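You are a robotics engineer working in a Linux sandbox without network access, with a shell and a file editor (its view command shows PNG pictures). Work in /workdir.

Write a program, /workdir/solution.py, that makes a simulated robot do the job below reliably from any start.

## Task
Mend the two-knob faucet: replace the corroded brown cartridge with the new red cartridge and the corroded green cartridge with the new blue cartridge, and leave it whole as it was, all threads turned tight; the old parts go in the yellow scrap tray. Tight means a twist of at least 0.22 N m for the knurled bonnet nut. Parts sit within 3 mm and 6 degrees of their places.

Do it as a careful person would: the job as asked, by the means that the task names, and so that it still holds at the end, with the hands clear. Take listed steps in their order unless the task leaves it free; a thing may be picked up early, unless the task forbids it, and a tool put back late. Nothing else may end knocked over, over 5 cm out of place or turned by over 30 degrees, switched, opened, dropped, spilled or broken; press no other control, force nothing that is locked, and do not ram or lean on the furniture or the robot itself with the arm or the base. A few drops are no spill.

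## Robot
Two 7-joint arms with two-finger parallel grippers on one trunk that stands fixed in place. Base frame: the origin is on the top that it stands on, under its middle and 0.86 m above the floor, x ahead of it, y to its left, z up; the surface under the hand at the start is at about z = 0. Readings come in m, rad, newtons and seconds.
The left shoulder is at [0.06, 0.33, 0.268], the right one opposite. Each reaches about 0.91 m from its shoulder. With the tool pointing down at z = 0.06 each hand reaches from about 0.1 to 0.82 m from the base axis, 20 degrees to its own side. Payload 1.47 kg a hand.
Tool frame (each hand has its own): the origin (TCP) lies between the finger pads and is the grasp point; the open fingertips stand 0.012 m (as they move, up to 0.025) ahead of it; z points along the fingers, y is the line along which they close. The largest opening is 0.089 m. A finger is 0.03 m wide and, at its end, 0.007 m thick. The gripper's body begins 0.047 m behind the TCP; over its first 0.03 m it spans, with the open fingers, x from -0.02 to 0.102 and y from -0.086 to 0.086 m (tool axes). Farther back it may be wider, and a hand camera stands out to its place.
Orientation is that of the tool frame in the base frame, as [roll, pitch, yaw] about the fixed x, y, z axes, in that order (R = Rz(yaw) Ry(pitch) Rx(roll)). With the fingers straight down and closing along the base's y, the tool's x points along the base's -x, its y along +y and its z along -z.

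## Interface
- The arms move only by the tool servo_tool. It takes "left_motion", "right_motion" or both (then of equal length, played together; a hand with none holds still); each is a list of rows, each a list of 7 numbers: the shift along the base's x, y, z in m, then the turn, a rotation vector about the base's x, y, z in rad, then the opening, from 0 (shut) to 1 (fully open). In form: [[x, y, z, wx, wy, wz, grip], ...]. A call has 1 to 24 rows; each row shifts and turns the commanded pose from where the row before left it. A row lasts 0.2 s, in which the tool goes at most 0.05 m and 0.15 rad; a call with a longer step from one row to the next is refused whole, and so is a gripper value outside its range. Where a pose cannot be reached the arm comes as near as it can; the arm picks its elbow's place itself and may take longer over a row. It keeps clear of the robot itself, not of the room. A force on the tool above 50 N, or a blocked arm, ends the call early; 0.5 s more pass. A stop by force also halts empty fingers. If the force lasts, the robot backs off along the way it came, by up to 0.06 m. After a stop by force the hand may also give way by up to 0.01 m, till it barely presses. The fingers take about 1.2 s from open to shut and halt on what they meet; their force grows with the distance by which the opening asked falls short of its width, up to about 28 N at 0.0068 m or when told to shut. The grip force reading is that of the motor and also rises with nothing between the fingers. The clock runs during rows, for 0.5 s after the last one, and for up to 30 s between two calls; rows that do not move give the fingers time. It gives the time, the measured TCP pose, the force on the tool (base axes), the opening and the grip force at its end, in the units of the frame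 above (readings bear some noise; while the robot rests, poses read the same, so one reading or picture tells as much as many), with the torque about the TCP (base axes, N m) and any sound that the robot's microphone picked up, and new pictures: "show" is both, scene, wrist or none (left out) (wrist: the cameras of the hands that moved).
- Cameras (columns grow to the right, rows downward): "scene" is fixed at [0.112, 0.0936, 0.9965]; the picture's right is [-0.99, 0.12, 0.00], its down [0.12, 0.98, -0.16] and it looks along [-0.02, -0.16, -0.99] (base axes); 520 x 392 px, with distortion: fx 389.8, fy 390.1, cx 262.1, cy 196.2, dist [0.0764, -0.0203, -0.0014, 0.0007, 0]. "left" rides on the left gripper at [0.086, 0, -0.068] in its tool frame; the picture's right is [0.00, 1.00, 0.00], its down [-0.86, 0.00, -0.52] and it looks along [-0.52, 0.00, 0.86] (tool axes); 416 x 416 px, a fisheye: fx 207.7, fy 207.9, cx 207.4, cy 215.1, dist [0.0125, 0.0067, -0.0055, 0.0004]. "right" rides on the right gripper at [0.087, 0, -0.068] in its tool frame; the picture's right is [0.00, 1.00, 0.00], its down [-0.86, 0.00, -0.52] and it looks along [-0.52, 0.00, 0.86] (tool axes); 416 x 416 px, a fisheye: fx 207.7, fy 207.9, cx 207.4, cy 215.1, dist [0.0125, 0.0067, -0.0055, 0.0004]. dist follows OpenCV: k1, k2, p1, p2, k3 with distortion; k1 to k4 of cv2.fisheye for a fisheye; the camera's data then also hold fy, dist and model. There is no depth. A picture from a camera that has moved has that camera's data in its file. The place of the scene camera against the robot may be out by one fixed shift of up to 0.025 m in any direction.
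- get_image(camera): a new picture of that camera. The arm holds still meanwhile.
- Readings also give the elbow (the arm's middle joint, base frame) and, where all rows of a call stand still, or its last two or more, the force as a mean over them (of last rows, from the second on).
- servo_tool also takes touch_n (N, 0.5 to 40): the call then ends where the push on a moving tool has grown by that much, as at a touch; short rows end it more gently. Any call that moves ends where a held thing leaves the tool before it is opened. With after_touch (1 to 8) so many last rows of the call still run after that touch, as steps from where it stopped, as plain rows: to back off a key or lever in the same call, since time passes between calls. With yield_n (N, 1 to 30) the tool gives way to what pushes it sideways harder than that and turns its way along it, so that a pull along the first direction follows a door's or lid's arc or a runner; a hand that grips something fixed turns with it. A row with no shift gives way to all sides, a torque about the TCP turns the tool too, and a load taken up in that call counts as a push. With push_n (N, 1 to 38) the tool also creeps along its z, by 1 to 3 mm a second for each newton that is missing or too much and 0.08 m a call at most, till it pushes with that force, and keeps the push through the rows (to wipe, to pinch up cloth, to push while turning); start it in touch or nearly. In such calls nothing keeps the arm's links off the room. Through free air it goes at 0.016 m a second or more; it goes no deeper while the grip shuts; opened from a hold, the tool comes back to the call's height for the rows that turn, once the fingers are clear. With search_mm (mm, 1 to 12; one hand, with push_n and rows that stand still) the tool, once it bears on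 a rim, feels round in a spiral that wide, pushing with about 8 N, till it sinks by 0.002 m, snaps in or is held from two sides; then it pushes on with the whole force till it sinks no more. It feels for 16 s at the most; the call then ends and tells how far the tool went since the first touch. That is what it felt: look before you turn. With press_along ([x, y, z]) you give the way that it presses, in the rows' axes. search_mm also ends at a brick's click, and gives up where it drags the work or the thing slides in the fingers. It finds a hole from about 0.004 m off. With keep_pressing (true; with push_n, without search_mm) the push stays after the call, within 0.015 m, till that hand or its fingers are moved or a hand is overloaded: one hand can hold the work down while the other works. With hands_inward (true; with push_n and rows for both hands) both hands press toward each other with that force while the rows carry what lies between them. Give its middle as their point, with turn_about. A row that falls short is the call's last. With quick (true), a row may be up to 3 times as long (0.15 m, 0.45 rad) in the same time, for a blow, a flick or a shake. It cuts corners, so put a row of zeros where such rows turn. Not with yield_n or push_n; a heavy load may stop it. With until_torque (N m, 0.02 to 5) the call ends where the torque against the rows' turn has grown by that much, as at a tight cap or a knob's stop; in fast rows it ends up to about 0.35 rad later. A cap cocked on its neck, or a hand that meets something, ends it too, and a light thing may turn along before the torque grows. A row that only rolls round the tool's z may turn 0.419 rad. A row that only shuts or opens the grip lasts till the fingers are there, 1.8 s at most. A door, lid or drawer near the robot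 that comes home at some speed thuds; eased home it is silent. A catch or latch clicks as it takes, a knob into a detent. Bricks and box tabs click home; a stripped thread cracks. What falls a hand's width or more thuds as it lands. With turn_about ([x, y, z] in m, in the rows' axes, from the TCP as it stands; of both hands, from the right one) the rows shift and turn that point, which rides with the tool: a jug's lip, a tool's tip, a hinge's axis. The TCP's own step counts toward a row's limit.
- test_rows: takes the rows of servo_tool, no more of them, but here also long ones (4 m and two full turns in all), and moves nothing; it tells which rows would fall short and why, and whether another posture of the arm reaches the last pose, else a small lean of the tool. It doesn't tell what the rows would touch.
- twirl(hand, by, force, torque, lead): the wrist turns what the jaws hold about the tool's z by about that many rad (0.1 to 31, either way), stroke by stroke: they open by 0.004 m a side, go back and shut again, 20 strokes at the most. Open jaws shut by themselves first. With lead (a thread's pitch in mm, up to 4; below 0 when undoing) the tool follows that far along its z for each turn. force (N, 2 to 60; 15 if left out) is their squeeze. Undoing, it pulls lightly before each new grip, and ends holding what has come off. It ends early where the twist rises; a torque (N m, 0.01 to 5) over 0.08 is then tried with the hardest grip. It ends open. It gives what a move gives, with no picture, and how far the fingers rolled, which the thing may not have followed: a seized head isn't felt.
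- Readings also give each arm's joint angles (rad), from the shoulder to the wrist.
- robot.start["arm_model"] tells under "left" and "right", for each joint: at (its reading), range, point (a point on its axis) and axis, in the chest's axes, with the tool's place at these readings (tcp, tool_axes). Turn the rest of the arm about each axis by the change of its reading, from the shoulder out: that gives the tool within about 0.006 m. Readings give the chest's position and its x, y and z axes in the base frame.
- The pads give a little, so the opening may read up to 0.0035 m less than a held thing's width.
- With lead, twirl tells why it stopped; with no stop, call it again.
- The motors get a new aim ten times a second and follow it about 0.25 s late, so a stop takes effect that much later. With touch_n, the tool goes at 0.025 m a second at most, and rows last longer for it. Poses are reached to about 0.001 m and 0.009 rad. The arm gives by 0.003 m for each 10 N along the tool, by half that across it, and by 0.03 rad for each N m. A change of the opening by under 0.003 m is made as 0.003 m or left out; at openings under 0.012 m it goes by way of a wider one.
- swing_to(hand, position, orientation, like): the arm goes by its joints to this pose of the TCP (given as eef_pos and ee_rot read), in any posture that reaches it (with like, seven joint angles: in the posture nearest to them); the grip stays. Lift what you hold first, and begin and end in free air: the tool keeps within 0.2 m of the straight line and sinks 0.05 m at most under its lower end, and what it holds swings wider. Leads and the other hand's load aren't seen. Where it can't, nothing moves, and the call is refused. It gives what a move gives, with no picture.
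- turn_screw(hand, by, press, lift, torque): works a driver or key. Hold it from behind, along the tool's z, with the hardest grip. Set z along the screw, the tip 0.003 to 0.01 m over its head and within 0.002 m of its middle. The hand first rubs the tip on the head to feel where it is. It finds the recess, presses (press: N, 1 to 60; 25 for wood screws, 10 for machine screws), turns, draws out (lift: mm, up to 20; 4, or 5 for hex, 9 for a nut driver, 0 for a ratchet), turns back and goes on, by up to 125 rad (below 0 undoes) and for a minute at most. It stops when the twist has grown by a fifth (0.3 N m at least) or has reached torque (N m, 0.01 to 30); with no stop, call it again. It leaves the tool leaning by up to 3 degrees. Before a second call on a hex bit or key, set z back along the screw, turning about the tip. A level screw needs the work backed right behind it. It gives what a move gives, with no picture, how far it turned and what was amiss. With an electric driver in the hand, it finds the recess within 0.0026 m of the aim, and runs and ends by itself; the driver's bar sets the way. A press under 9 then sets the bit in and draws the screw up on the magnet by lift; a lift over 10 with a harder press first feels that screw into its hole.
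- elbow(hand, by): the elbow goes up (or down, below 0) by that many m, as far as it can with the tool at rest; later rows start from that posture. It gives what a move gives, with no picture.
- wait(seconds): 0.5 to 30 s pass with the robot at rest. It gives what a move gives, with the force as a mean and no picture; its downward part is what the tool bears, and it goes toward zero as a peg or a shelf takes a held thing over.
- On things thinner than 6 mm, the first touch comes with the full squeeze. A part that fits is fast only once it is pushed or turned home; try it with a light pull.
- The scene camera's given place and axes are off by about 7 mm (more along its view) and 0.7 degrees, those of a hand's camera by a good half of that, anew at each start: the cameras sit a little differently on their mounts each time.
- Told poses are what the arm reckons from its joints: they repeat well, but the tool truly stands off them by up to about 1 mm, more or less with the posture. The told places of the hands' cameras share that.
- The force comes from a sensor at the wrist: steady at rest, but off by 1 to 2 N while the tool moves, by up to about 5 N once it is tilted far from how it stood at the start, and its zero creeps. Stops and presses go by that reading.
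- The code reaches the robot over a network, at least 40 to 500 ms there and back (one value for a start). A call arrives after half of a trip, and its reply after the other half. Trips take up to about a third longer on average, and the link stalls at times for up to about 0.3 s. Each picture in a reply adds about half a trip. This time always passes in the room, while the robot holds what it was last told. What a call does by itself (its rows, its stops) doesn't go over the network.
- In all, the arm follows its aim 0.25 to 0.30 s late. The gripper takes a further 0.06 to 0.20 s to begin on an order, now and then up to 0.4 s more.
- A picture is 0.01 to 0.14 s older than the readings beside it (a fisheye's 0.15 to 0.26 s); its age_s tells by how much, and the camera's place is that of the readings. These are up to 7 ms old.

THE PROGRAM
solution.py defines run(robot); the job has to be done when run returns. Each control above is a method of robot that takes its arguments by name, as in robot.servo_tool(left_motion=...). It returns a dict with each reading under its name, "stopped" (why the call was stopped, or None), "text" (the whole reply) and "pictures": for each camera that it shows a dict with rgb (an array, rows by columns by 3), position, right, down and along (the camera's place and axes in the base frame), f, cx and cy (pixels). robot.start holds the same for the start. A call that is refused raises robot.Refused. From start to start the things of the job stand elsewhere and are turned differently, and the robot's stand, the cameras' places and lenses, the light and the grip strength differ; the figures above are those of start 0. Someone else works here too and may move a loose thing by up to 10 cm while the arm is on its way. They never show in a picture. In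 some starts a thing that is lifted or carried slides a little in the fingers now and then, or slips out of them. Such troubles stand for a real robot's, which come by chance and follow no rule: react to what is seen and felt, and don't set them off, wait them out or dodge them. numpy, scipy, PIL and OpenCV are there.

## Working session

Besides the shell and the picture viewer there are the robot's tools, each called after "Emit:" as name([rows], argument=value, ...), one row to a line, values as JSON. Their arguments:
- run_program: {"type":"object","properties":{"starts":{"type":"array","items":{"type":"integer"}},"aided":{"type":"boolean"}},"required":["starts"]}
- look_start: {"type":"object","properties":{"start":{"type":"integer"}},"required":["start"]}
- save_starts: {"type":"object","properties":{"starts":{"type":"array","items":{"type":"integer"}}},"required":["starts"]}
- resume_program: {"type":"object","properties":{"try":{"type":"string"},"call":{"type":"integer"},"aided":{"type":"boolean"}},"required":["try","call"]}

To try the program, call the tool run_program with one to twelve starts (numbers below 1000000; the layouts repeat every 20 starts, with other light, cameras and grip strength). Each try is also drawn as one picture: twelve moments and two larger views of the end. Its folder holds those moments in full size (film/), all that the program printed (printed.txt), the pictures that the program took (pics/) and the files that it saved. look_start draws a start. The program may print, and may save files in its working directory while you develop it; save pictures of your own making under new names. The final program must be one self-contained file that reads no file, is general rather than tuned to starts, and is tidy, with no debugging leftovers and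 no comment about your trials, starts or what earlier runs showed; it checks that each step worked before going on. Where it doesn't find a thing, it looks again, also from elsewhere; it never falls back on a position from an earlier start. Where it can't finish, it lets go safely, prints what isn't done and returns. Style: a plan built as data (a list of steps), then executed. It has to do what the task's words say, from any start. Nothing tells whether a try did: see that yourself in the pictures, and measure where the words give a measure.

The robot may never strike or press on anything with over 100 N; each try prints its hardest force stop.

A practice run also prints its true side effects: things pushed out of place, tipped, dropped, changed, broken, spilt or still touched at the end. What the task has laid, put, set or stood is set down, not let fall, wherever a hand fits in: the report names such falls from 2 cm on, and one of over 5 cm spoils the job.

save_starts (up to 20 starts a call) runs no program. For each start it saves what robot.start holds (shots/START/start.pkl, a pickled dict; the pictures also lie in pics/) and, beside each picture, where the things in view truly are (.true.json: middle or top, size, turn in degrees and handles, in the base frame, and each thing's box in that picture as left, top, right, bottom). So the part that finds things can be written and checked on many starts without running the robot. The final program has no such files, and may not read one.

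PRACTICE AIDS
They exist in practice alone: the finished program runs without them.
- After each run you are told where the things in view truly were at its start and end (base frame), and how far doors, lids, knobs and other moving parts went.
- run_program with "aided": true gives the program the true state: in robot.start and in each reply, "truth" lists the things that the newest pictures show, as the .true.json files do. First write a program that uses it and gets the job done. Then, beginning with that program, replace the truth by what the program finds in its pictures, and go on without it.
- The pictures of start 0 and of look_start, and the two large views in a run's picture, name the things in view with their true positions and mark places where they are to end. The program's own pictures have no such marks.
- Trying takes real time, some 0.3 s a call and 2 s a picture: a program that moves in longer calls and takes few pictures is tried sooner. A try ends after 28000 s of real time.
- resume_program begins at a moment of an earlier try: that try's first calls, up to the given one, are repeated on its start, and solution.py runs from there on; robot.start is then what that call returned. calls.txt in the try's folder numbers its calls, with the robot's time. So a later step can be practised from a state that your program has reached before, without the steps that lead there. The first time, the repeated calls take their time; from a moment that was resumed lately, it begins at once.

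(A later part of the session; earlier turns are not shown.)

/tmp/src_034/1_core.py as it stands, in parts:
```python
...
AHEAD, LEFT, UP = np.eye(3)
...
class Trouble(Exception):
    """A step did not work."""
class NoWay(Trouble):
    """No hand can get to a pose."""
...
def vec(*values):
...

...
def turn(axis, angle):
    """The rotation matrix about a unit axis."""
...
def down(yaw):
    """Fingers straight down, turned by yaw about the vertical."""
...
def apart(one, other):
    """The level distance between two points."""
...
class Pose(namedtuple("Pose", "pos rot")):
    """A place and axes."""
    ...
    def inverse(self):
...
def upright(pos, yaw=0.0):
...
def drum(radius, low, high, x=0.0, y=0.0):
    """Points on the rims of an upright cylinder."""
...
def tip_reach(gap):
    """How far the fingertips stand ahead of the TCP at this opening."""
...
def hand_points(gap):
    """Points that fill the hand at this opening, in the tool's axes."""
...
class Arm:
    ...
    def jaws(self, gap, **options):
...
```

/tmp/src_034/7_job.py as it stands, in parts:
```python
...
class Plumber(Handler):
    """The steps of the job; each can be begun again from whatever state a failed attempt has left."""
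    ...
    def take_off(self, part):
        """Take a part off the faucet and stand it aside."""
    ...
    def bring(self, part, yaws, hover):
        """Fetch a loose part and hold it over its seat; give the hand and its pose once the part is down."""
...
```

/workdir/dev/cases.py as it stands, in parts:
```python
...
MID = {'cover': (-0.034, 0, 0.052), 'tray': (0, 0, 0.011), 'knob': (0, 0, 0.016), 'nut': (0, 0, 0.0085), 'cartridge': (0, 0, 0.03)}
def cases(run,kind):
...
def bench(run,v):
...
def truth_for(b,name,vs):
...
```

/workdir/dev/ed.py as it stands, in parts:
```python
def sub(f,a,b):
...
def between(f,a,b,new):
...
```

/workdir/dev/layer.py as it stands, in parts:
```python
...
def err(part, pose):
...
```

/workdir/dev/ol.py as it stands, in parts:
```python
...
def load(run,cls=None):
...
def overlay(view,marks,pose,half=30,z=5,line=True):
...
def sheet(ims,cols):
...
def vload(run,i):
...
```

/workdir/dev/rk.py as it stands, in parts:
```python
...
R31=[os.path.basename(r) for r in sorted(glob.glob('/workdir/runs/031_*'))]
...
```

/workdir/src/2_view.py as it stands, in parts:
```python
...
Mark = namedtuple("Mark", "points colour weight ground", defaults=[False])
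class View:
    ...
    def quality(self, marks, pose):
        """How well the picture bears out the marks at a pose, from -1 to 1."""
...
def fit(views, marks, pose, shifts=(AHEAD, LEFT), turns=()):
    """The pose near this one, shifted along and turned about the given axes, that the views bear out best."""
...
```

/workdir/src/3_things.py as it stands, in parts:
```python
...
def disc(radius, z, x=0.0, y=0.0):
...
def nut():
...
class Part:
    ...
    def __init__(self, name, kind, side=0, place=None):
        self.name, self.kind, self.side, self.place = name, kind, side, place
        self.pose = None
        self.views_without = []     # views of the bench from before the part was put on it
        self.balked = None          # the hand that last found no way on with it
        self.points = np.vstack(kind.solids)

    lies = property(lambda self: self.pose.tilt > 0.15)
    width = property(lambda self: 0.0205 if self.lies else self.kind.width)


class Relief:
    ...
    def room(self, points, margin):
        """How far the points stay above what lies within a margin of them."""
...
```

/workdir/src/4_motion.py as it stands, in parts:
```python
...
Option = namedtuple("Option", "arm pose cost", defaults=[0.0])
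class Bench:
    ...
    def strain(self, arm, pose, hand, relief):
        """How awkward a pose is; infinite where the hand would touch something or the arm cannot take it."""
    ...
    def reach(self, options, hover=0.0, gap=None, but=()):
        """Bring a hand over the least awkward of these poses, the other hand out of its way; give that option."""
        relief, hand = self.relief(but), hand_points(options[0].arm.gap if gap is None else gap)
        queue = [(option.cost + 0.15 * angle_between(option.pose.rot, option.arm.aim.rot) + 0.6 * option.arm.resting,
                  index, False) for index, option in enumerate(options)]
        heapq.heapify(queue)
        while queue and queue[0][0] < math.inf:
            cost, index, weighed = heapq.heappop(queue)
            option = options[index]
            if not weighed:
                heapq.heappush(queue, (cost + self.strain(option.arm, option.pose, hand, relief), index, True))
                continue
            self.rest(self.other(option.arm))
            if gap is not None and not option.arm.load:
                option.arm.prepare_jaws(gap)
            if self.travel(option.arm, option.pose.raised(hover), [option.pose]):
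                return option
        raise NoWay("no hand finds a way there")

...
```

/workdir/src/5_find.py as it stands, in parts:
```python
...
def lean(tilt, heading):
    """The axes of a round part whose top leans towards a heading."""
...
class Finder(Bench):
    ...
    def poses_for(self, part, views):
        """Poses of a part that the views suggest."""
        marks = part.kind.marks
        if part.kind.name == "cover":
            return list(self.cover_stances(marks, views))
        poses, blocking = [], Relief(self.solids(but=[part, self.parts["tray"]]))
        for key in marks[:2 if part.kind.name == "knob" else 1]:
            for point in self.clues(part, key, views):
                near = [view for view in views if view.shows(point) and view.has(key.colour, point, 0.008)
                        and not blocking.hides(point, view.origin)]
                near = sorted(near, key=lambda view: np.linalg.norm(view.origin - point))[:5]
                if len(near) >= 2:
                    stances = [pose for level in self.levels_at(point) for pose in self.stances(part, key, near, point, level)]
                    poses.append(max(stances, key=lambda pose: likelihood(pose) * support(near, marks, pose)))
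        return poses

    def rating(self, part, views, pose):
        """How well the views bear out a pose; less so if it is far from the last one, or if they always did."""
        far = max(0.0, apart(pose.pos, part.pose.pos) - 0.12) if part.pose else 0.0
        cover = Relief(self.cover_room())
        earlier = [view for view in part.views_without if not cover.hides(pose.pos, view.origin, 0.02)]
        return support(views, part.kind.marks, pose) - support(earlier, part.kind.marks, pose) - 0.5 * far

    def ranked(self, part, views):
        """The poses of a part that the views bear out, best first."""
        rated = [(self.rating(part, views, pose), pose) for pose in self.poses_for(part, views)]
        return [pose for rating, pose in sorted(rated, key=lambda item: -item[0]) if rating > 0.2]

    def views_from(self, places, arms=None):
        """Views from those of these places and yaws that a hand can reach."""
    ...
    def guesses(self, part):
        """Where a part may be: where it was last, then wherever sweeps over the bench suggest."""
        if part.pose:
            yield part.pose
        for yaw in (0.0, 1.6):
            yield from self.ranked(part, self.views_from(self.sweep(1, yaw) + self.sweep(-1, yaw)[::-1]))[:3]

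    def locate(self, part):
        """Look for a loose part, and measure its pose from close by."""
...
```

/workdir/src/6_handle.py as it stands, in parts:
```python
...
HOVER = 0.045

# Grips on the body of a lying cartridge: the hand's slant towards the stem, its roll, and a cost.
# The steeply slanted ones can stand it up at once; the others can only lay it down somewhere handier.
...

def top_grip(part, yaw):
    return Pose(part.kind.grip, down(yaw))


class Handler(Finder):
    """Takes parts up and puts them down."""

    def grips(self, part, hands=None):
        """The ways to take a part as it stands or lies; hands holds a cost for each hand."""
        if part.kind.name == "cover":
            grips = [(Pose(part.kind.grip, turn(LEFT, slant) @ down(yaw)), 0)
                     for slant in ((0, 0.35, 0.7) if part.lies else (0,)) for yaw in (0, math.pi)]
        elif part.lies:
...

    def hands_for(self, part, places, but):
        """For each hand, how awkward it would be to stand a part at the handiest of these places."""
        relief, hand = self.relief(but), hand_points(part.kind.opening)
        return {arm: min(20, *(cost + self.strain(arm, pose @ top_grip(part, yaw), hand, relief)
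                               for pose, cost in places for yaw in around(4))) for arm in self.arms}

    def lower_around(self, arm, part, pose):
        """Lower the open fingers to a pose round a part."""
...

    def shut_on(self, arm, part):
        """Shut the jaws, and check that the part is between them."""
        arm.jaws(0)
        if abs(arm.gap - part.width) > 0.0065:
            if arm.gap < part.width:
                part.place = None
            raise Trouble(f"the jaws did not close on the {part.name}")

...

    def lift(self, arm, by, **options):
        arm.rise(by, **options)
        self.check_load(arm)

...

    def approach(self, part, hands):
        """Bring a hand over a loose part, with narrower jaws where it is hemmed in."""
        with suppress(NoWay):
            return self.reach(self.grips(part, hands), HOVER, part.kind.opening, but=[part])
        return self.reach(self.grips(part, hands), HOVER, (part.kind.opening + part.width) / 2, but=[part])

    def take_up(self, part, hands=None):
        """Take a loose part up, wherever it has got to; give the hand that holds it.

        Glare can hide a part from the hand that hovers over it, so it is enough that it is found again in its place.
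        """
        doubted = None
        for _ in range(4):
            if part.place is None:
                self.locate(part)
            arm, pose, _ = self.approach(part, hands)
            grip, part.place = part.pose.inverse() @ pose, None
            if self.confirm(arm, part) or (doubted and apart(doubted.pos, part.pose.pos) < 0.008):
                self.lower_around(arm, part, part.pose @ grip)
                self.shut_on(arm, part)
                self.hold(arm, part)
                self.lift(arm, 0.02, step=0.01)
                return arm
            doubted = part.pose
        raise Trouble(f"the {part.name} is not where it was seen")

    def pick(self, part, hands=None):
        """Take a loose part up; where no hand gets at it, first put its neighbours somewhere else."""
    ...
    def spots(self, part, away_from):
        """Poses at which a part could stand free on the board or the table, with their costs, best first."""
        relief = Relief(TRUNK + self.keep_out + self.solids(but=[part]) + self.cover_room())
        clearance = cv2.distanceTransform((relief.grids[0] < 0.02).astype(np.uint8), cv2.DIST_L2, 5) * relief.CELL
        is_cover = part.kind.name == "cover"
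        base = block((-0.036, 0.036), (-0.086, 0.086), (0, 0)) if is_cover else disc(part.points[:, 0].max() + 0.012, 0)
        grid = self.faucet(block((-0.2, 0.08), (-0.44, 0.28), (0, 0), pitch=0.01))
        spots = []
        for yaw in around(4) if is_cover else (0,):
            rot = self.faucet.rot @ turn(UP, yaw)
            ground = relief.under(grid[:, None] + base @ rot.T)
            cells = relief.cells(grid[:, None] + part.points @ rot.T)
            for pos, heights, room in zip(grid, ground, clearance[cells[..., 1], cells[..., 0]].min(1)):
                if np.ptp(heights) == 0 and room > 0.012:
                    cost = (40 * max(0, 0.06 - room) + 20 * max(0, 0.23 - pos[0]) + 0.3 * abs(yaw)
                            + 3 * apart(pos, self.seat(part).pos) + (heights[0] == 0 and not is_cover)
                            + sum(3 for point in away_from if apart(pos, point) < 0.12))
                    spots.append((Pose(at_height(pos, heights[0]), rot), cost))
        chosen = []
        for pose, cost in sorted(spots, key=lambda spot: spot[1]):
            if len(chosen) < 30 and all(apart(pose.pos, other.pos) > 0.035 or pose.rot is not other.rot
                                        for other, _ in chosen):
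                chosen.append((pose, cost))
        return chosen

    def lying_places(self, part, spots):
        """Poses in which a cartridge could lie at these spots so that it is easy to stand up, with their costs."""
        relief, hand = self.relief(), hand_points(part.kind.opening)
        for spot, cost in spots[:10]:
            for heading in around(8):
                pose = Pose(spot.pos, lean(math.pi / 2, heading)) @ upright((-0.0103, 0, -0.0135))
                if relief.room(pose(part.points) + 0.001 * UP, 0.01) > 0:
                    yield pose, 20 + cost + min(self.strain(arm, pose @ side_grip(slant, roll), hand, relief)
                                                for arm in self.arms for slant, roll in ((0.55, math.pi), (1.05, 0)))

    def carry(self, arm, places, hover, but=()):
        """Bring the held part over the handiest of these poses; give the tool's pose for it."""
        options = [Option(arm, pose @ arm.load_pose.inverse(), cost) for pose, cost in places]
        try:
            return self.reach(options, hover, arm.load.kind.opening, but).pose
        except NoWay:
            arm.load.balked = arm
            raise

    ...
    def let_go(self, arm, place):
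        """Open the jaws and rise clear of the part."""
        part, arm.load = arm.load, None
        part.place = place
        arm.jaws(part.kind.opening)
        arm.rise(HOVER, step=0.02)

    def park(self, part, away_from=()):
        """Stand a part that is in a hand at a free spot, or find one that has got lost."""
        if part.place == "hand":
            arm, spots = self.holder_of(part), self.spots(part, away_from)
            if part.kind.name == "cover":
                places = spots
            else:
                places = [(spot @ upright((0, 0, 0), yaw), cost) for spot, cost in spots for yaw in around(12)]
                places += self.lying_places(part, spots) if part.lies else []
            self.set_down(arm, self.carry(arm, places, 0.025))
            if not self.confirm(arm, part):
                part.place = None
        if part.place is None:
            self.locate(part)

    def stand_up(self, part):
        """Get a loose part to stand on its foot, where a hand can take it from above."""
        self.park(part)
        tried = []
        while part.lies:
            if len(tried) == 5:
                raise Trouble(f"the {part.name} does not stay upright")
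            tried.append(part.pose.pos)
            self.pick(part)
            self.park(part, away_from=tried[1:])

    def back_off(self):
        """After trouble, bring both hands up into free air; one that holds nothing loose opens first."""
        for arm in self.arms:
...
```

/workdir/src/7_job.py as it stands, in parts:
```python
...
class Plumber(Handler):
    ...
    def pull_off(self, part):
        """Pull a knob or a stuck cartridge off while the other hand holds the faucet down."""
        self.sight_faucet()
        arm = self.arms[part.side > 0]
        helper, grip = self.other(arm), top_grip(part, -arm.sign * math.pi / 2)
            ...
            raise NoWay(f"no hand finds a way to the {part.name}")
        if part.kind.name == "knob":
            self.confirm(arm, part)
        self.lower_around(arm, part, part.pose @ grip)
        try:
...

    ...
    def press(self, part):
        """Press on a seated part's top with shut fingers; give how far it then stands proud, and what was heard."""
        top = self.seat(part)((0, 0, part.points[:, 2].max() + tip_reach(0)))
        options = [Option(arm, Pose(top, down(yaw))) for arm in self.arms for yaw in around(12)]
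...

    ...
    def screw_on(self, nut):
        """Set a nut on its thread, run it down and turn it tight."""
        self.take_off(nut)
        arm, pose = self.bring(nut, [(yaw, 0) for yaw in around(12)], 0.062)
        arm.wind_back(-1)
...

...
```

```bash
cd /workdir && cat > /tmp/t.py <<'EOF'
exec(open('/workdir/dev/rk.py').read())
import collections
st=collections.defaultdict(list)
for run in R31+['032_start45','033_start53']:
    for name,ids in cases(run,'confirm'):
        v=vload(run,ids[0]); b=bench(run,v); part=b.parts[name]; t=truth_for(b,name,[v])
        if not t or apart(part.pose(MID[part.kind.name]),t['centre'])>0.012: continue
        turns=[UP] if part.kind.name in ("cover","tray") or part.lies else []
        p=fit([v],part.kind.marks,part.pose,turns=turns); q=v.quality(part.kind.marks,p); e=apart(p(MID[part.kind.name]),t['centre'])*1000
        k=name.split()[-1] if 'cart' not in name else name; st[k].append((q,e))
        if q<0.22 or e>3.5: print(run[-2:],name,ids[0],'q %.2f e %.1f'%(q,e))
for k,l in st.items():
    l=np.array(l); print(k,len(l),'q',np.round(np.percentile(l[:,0],[0,10,50]),2),'err',np.round(np.percentile(l[:,1],[50,90,100]),1))
ims=[]
for run in ('031_start42','025_start40'):
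    vs=[vload(run,i) for i in (29,30,31)]; b=bench(run,vs[-1]); part=b.parts['blue cartridge']; p=b.ranked(part,vs)[0]
    ims+=[overlay(v,part.kind.marks,p,half=33,z=3) for v in vs]
sheet(ims,6)
EOF
python3 /tmp/t.py
```

```text
42 red knob 39 q 0.41 e 5.1
42 red nut 54 q 0.75 e 4.1
43 red knob 38 q 0.48 e 5.8
43 green cartridge 64 q 0.21 e 1.8
44 blue cartridge 38 q 0.63 e 9.2
44 blue cartridge 39 q 0.50 e 3.5
45 red cartridge 34 q 0.65 e 6.9
45 green cartridge 79 q 0.30 e 3.9
46 red knob 38 q 0.47 e 3.9
46 cover 40 q 0.66 e 4.2
46 red nut 43 q 0.49 e 4.0
46 brown cartridge 47 q 0.33 e 3.5
46 blue nut 58 q 0.82 e 4.4
46 blue nut 69 q 0.22 e 1.1
46 cover 73 q 0.66 e 4.0
47 blue cartridge 38 q 0.60 e 7.3
47 red knob 46 q 0.46 e 4.6
51 red knob 38 q 0.40 e 4.1
53 cover 40 q 0.09 e 1.8
53 red cartridge 50 q -0.00 e 29.2
53 cover 93 q 0.19 e 1.5
53 cover 317 q -0.12 e 31.7
56 green cartridge 69 q 0.18 e 0.9
45 green cartridge 9 q 0.21 e 2.7
45 green cartridge 13 q 0.21 e 3.0
45 green cartridge 15 q 0.34 e 3.8
53 cover 3 q 0.16 e 1.8
knob 68 q [0.4  0.43 0.5 ] err [1.9 3.1 5.8]
cover 27 q [-0.12  0.18  0.58] err [ 2.1  3.6 31.7]
nut 40 q [0.22 0.35 0.82] err [1.7 2.8 4.4]
tray 22 q [0.52 0.65 0.81] err [1.5 2.1 2.5]
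brown cartridge 10 q [0.26 0.27 0.34] err [2.7 3.3 3.5]
red cartridge 25 q [-0.    0.34  0.74] err [ 2.2  3.3 29.2]
green cartridge 16 q [0.18 0.21 0.32] err [1.6 3.4 3.9]
blue cartridge 18 q [0.28 0.52 0.73] err [1.8 4.6 9.2]
```

View /workdir/dev/m.png

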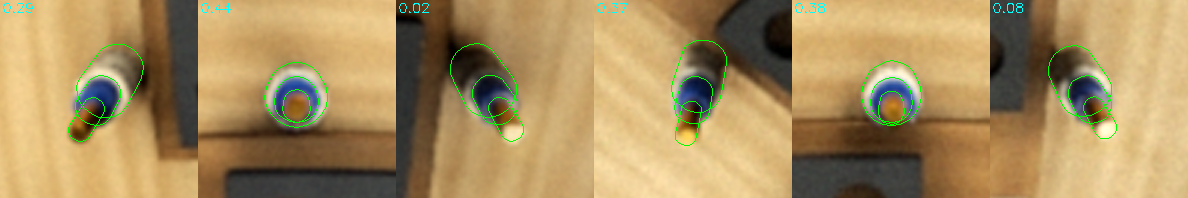

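```bash
cd /workdir && cat > /tmp/t.py <<'EOF'
exec(open('/workdir/dev/rk.py').read())
L=[]
for run in R31:
    for name,ids in cases(run,'confirm'):
        if 'knob' not in name: continue
        v=vload(run,ids[0]); b=bench(run,v); part=b.parts[name]; t=truth_for(b,name,[v])
        if not t or apart(part.pose.pos,t['centre'])>0.012: continue
        c=name.split()[0]; body=drum(0.0205,0,0.032)
        old=[Mark(disc(0.009, 0.032), c, 1), Mark(body, c, -0.5)]
        e=[(fit([v],m,part.pose).pos-t['centre'])[:2]*1000 for m in (old,part.kind.marks)]
        L.append((part.place=='seat',np.linalg.norm(e[0]),np.linalg.norm(e[1]),np.linalg.norm(e[0]-e[1])))
        if np.linalg.norm(e[1])>3.5: print(run,name,part.place,np.round(e[0],1),np.round(e[1],1),'prior',np.round((part.pose.pos-t['centre'])[:2]*1000,1))
L=np.array(L)
for s in (0,1): print(s,np.round(np.percentile(L[L[:,0]==s][:,1:],[50,90,100],axis=0),1).T.tolist())
EOF
python3 /tmp/t.py
```

```text
031_start42 red knob bench [-1.9  4.5] [-2.   4.7] prior [-0.1  0.8]
031_start43 red knob seat [ 1.4 -1.1] [ 0.7 -5.8] prior [ 0.  -0.8]
031_start46 red knob seat [1.7 0.7] [ 2.4 -3.1] prior [0.  0.4]
031_start47 red knob seat [ 1.2 -1.4] [ 3.3 -3.2] prior [ 0.  -1.1]
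031_start51 red knob seat [0.4 0.4] [ 0.7 -4. ] prior [ 0.7 -1.9]
0 [[1.5, 2.6, 4.9], [1.5, 2.7, 5.1], [0.6, 2.1, 2.7]]
1 [[1.2, 2.6, 3.1], [2.6, 4.0, 5.8], [1.9, 3.9, 4.8]]
```

```bash
cd /workdir && cat > /tmp/e5.py <<'EOF'
exec(open('/workdir/dev/ed.py').read())
sub('7_job.py','''        if part.kind.name == "knob":
            self.confirm(arm, part)
''','')
sub('7_job.py','''        self.take_off(nut)
        arm, pose = self.bring(nut''','''        if nut.place != "bench":
            self.take_off(nut)
            self.locate(nut)
        arm, pose = self.bring(nut''')
sub('3_things.py','''        self.points = np.vstack(kind.solids)

    lies = property(lambda self: self.pose.tilt > 0.15)
    width = property(lambda self: 0.0205 if self.lies else self.kind.width)
''','''        self.misses = 0             # how often in a row the fingers have failed to get hold of it
        self.points = np.vstack(kind.solids)
        self.radius, _, self.height = self.points.max(0)

    lies = property(lambda self: self.pose.tilt > 0.15)
    heading = property(lambda self: math.atan2(self.pose.rot[1, 2], self.pose.rot[0, 2]))
''')
sub('5_find.py','''        if part.pose:
            yield part.pose''','''        if part.pose and part.misses < 2:
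            yield part.pose''')
sub('5_find.py','if rating > 0.2]','if rating > 0.16]')
between('6_handle.py','# Grips on the body of a lying cartridge','def top_grip','''# Grips across a round part that lies: the hand's slant towards the part's top, its roll, and a cost.
# The steeply slanted ones can stand it up at once; the others can only lay it down somewhere handier.
SIDE_GRIPS = [(slant, roll, 1.2 - slant if slant > least else 8) for roll, least in ((math.pi, 0.42), (0, 0.92))
              for slant in np.arange(-0.95, 1.2, 0.1)]
TURNING_GRIPS = (0.55, math.pi), (1.05, 0)      # these suit a part both when it lies and when it stands


def side_grip(part, slant, roll):
    """The tool's pose in the axes of a lying part, with the fingertips just clear of the surface."""
    rot = turn(LEFT, slant - math.pi / 2) @ down(roll)
    tips = vec(part.radius - 0.0025 - 0.015 * abs(math.sin(slant)), 0, 0.0045 + 0.015 * math.cos(slant))
    return Pose(tips - 0.025 * rot[:, 2], rot)


''')
between('6_handle.py','        if part.kind.name == "cover":\n            grips','    def hands_for','''        if part.kind.name == "cover":
            grips = [(part.pose @ Pose(part.kind.grip, turn(LEFT, slant) @ down(yaw)), 0)
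                     for slant in ((0, 0.35, 0.7) if part.lies else (0,)) for yaw in (0, math.pi)]
        elif part.pose.tilt > 2.4:
            grips = [(upright(part.pose(part.height * UP), yaw) @ side_grip(part, *grip), 0)
                     for yaw in around(12) for grip in TURNING_GRIPS]
        elif part.lies:
            axes = Pose(part.pose.pos, lean(part.pose.tilt, part.heading))
            grips = [(axes @ side_grip(part, slant, roll), cost) for slant, roll, cost in SIDE_GRIPS]
        else:
            grips = [(part.pose @ top_grip(part, yaw), 4 * (part.kind.name == "knob") * abs(math.cos(yaw)))
                     for yaw in around(24)]
        return [Option(arm, pose, cost + (hands[arm] if hands else 0) + 4 * (arm is part.balked))
                for arm in self.arms for pose, cost in grips]

    def edge_grips(self, part):
        """Ways to take a round part that is up against something: if it lies by its ends, and a little off centre."""
        if abs(part.pose.tilt - math.pi / 2) < 0.25:
            tips = part.pose(part.height / 2 * UP) - (part.radius - 0.003) * UP
            poses = [Pose(tips + tip_reach(part.height) * UP, down(part.heading + side * math.pi / 2)) for side in (1, -1)]
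        else:
            poses = [part.pose @ top_grip(part, yaw) for yaw in around(12) if part.kind.name == "cartridge" and not part.lies]
        return [Option(arm, pose @ upright(shift * AHEAD), 200 * abs(shift))
                for arm in self.arms for pose in poses for shift in (0, 0.009, -0.009)]

''')
between('6_handle.py','    def shut_on(self, arm, part):','    def lift(self','''    def shut_on(self, arm, part, width=None):
        """Shut the jaws, and check that the part is between them."""
        arm.jaws(0)
        excess = arm.gap - (width or part.kind.width)
        if abs(excess) > 0.0065:
            if excess < 0:
                part.place = None
            raise Trouble(f"the jaws did not close on the {part.name}")

    def hold(self, arm, part):
        """Note that a part now rides with the hand, midway between the jaws."""
        pose = arm.pose.inverse() @ part.pose
        across = pose(part.points)[:, 1]
        arm.load, arm.load_gap = part, arm.gap
        arm.load_pose = Pose(pose.pos - (across.min() + across.max()) / 2 * LEFT, pose.rot)
        part.place, part.misses = "hand", 0

''')
between('6_handle.py','    def approach(self, part, hands):','    def take_up','''    def approach(self, part, hands):
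        """Bring a hand over a loose part, with narrower jaws or another grip where it is hemmed in.

        Give the option taken, and the width that the jaws will meet.
        """
        width = max(part.kind.width, 0.0205 * part.lies)
        ways = [(self.grips(part, hands), width, part.kind.opening),
                (self.grips(part, hands), width, (part.kind.opening + width) / 2),
                (self.edge_grips(part), *((part.height, part.height + 0.014) if part.lies else (width, width + 0.012)))]
        for options, width, opening in ways[::-1] if part.misses > 2 else ways:
            with suppress(NoWay):
                return self.reach(options, HOVER, opening, but=[part]), width
        raise NoWay(f"no hand gets at the {part.name}")

''')
sub('6_handle.py','''            arm, pose, _ = self.approach(part, hands)
''','''            (arm, pose, _), width = self.approach(part, hands)
''')
sub('6_handle.py','''                self.lower_around(arm, part, part.pose @ grip)
                self.shut_on(arm, part)
''','''                part.misses += 1
                self.lower_around(arm, part, part.pose @ grip)
                self.shut_on(arm, part, width)
''')
sub('4_motion.py','''        relief, hand = self.relief(but), hand_points(options[0].arm.gap if gap is None else gap)
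''','''        relief, hands = self.relief(but), {arm: hand_points(arm.gap if gap is None else gap) for arm in self.arms}
''')
sub('4_motion.py','''                heapq.heappush(queue, (cost + self.strain(option.arm, option.pose, hand, relief), index, True))''',
'''                cost += self.strain(option.arm, option.pose, hands[option.arm], relief)
                heapq.heappush(queue, (cost, index, True))''')
between('6_handle.py','    def lying_places','    def carry','''    def lying_places(self, arm, spots):
        """Poses in which the held part could lie at these spots so that it is easy to stand up, with their costs."""
        part, fingers = arm.load, arm.load_pose.rot[2]
        relief, hand = self.relief(), hand_points(part.kind.opening)
        hand_on_top = upright((0, 0, 0), -math.atan2(fingers[1], fingers[0]))
        for spot, cost in spots[:10]:
            for heading in around(8):
                pose = Pose(spot.pos, lean(math.pi / 2, heading)) @ upright((-part.radius, 0, -0.0135))
                if relief.room(pose(part.points) + 0.001 * UP, 0.01) > 0:
                    later = min(self.strain(next_arm, pose @ side_grip(part, *grip), hand, relief)
                                for next_arm in self.arms for grip in TURNING_GRIPS)
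                    yield pose @ hand_on_top, 20 + cost + later

''')
sub('6_handle.py','self.lying_places(part, spots)','self.lying_places(arm, spots)')
sub('6_handle.py','return self.reach(options, hover, arm.load.kind.opening, but).pose','return self.reach(options, hover, release_gap(arm), but).pose')
sub('6_handle.py','''        part, arm.load = arm.load, None
        part.place = place
        arm.jaws(part.kind.opening)
''','''        arm.jaws(release_gap(arm))
        arm.load.place, arm.load = place, None
''')
sub('6_handle.py','''class Handler(Finder):''','''def release_gap(arm):
    """The opening at which a hand lets go of its part."""
    return max(arm.load.kind.opening, arm.load_gap + 0.01)


class Handler(Finder):''')
sub('6_handle.py','''            if len(tried) == 5:''','''            if len(tried) == 6:''')
sub('6_handle.py','''            self.park(part, away_from=tried[1:])
''','''            self.park(part, away_from=tried[1:])
            if part.kind.name == "nut" and not part.lies:
                self.locate(part)
''')
sub('6_handle.py','disc(part.points[:, 0].max() + 0.012, 0)','disc(part.radius + 0.012, 0)')
sub('7_job.py','part.points[:, 2].max() + tip_reach(0)','part.height + tip_reach(0)')
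EOF
python3 /tmp/e5.py; cat >> dev/drop.py <<'EOF'
def flip(self, part):
    if not part.lies and not getattr(part, 'flipped', 0):
        part.flipped = 1
        pose = part.pose @ Pose(part.height * UP, turn(AHEAD, math.pi))
        confirm = Plumber.confirm; Plumber.confirm = lambda *a: True
        try:
            part.pose = pose
            for _ in range(2):
                self.pick(part); self.park(part)
        finally: Plumber.confirm = confirm
        self.locate(part)
        print('FLIPPED', part.name, err(part, part.pose))
Plumber.flip = flip
EOF
grep "=====" runs/034_start63/log.txt | head -9; dev/build.sh "$(cat dev/drop.py)" "RESUME='/workdir/runs/034_start63/state06.pkl'" "STEPS=[('flip','red knob'),('regain','red knob'),('take_off','red nut'),('flip','red nut'),('regain','red nut')]"
```

```text
===== ('survey',) calls 0 t 0.0 real 02:31:42
===== ('stand_up', 'red cartridge') calls 161 t 241.0 real 02:35:48
===== ('stand_up', 'blue cartridge') calls 161 t 241.0 real 02:35:48
===== ('take_off', 'blue knob') calls 161 t 241.0 real 02:35:48
===== ('take_off', 'red knob') calls 225 t 331.3 real 02:38:10
===== ('take_off', 'cover') calls 296 t 435.4 real 02:40:48
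===== ('take_off', 'red nut') calls 310 t 457.1 real 02:41:18
===== ('unseat', 'brown cartridge') calls 363 t 541.3 real 02:43:29
1785 solution.py
```

```bash
cd /workdir && wc -l src/* solution.py && cat dev/build.sh && cat dev/drop.py && tail -30 solution.py
```

```text
   312 src/1_core.py
   134 src/2_view.py
   140 src/3_things.py
   163 src/4_motion.py
   293 src/5_find.py
   256 src/6_handle.py
   301 src/7_job.py
  1785 solution.py
  3384 total
#!/bin/bash
# build.sh final | build.sh [python assignments...]
cd /workdir
if [ "$1" = final ]; then cat src/[1-7]_*.py > solution.py; else (cat src/[1-7]_*.py dev/layer.py; for a in "$@"; do echo "$a"; done) > solution.py; fi
python3 -m py_compile solution.py && python3 -m pyflakes solution.py 2>/dev/null; wc -l solution.py
import random
def drop(self, part):
    rng = random.Random(NCALL[0])
    hover = {'knob': 0.036, 'nut': 0.062, 'cartridge': 0.04, 'cover': 0.082}[part.kind.name]
    places = [(self.seat(part) @ upright((0, 0, 0), yaw), 0) for yaw in (around(12) if part.kind.name != 'cover' else [0])]
    arm = self.pick(part, self.hands_for(part, places, but=self.fitted(part)))
    goal = Pose((self.seat(part) @ top_grip(part, 0)).raised(hover).pos, arm.aim.rot)
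    poses = self.route(arm, [], goal, 0, self.relief())
    arm.path(poses[:max(2, round(rng.uniform(0.3, 1.0) * len(poses)))])
    where = arm.pose @ arm.load_pose
    arm.jaws(part.kind.opening); arm.jaws(0)
    with suppress(Trouble): self.check_load(arm)
    self.back_off()
    self.look(at_height(where.pos, 0.3))
    t = true_of(part, where.pos)
    print('DROP', part.name, 'from', np.round(self.faucet.inverse()(where.pos), 3), part.place, '->', t and (np.round(self.faucet.inverse()(vec(*t['centre'])), 3), t.get('tilt')))
def regain(self, part):
    t0 = self.readings['time']
    if part.place == 'seat': self.take_off(part)
    self.stand_up(part)
    self.pick(part); self.park(part)
    print('  regained', part.name, 'in %.0f s' % (self.readings['time'] - t0), err(part, part.pose))
def unseat(self, old):
    if old.place == 'seat': self.pull_cartridge(old)
    self.park(old)
Plumber.drop, Plumber.regain, Plumber.unseat = drop, regain, unseat
def _run(robot):
    p = Plumber(robot); lost = set()
    for step in PLAN:
        if step[-1] in lost: continue
        if not attempt(p, *step):
            print('FAILED', step); lost.add(step[-1])
            if step[0] not in ('drop', 'regain'): return
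            attempt(p, 'withdraw')
ATTEMPTS = 3
DROPS = lambda *names: [(a, n) for n in names for a in ('drop', 'regain')]
def flip(self, part):
    if not part.lies and not getattr(part, 'flipped', 0):
        part.flipped = 1
        pose = part.pose @ Pose(part.height * UP, turn(AHEAD, math.pi))
        confirm = Plumber.confirm; Plumber.confirm = lambda *a: True
        try:
            part.pose = pose
            for _ in range(2):
                self.pick(part); self.park(part)
        finally: Plumber.confirm = confirm
        self.locate(part)
        print('FLIPPED', part.name, err(part, part.pose))
Plumber.flip = flip
    print('  regained', part.name, 'in %.0f s' % (self.readings['time'] - t0), err(part, part.pose))
def unseat(self, old):
    if old.place == 'seat': self.pull_cartridge(old)
    self.park(old)
Plumber.drop, Plumber.regain, Plumber.unseat = drop, regain, unseat
def _run(robot):
    p = Plumber(robot); lost = set()
    for step in PLAN:
        if step[-1] in lost: continue
        if not attempt(p, *step):
            print('FAILED', step); lost.add(step[-1])
            if step[0] not in ('drop', 'regain'): return
            attempt(p, 'withdraw')
ATTEMPTS = 3
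DROPS = lambda *names: [(a, n) for n in names for a in ('drop', 'regain')]
def flip(self, part):
    if not part.lies and not getattr(part, 'flipped', 0):
        part.flipped = 1
        pose = part.pose @ Pose(part.height * UP, turn(AHEAD, math.pi))
        confirm = Plumber.confirm; Plumber.confirm = lambda *a: True
        try:
            part.pose = pose
            for _ in range(2):
                self.pick(part); self.park(part)
        finally: Plumber.confirm = confirm
        self.locate(part)
        print('FLIPPED', part.name, err(part, part.pose))
Plumber.flip = flip
RESUME='/workdir/runs/034_start63/state06.pkl'
STEPS=[('flip','red knob'),('regain','red knob'),('take_off','red nut'),('flip','red nut'),('regain','red nut')]
```

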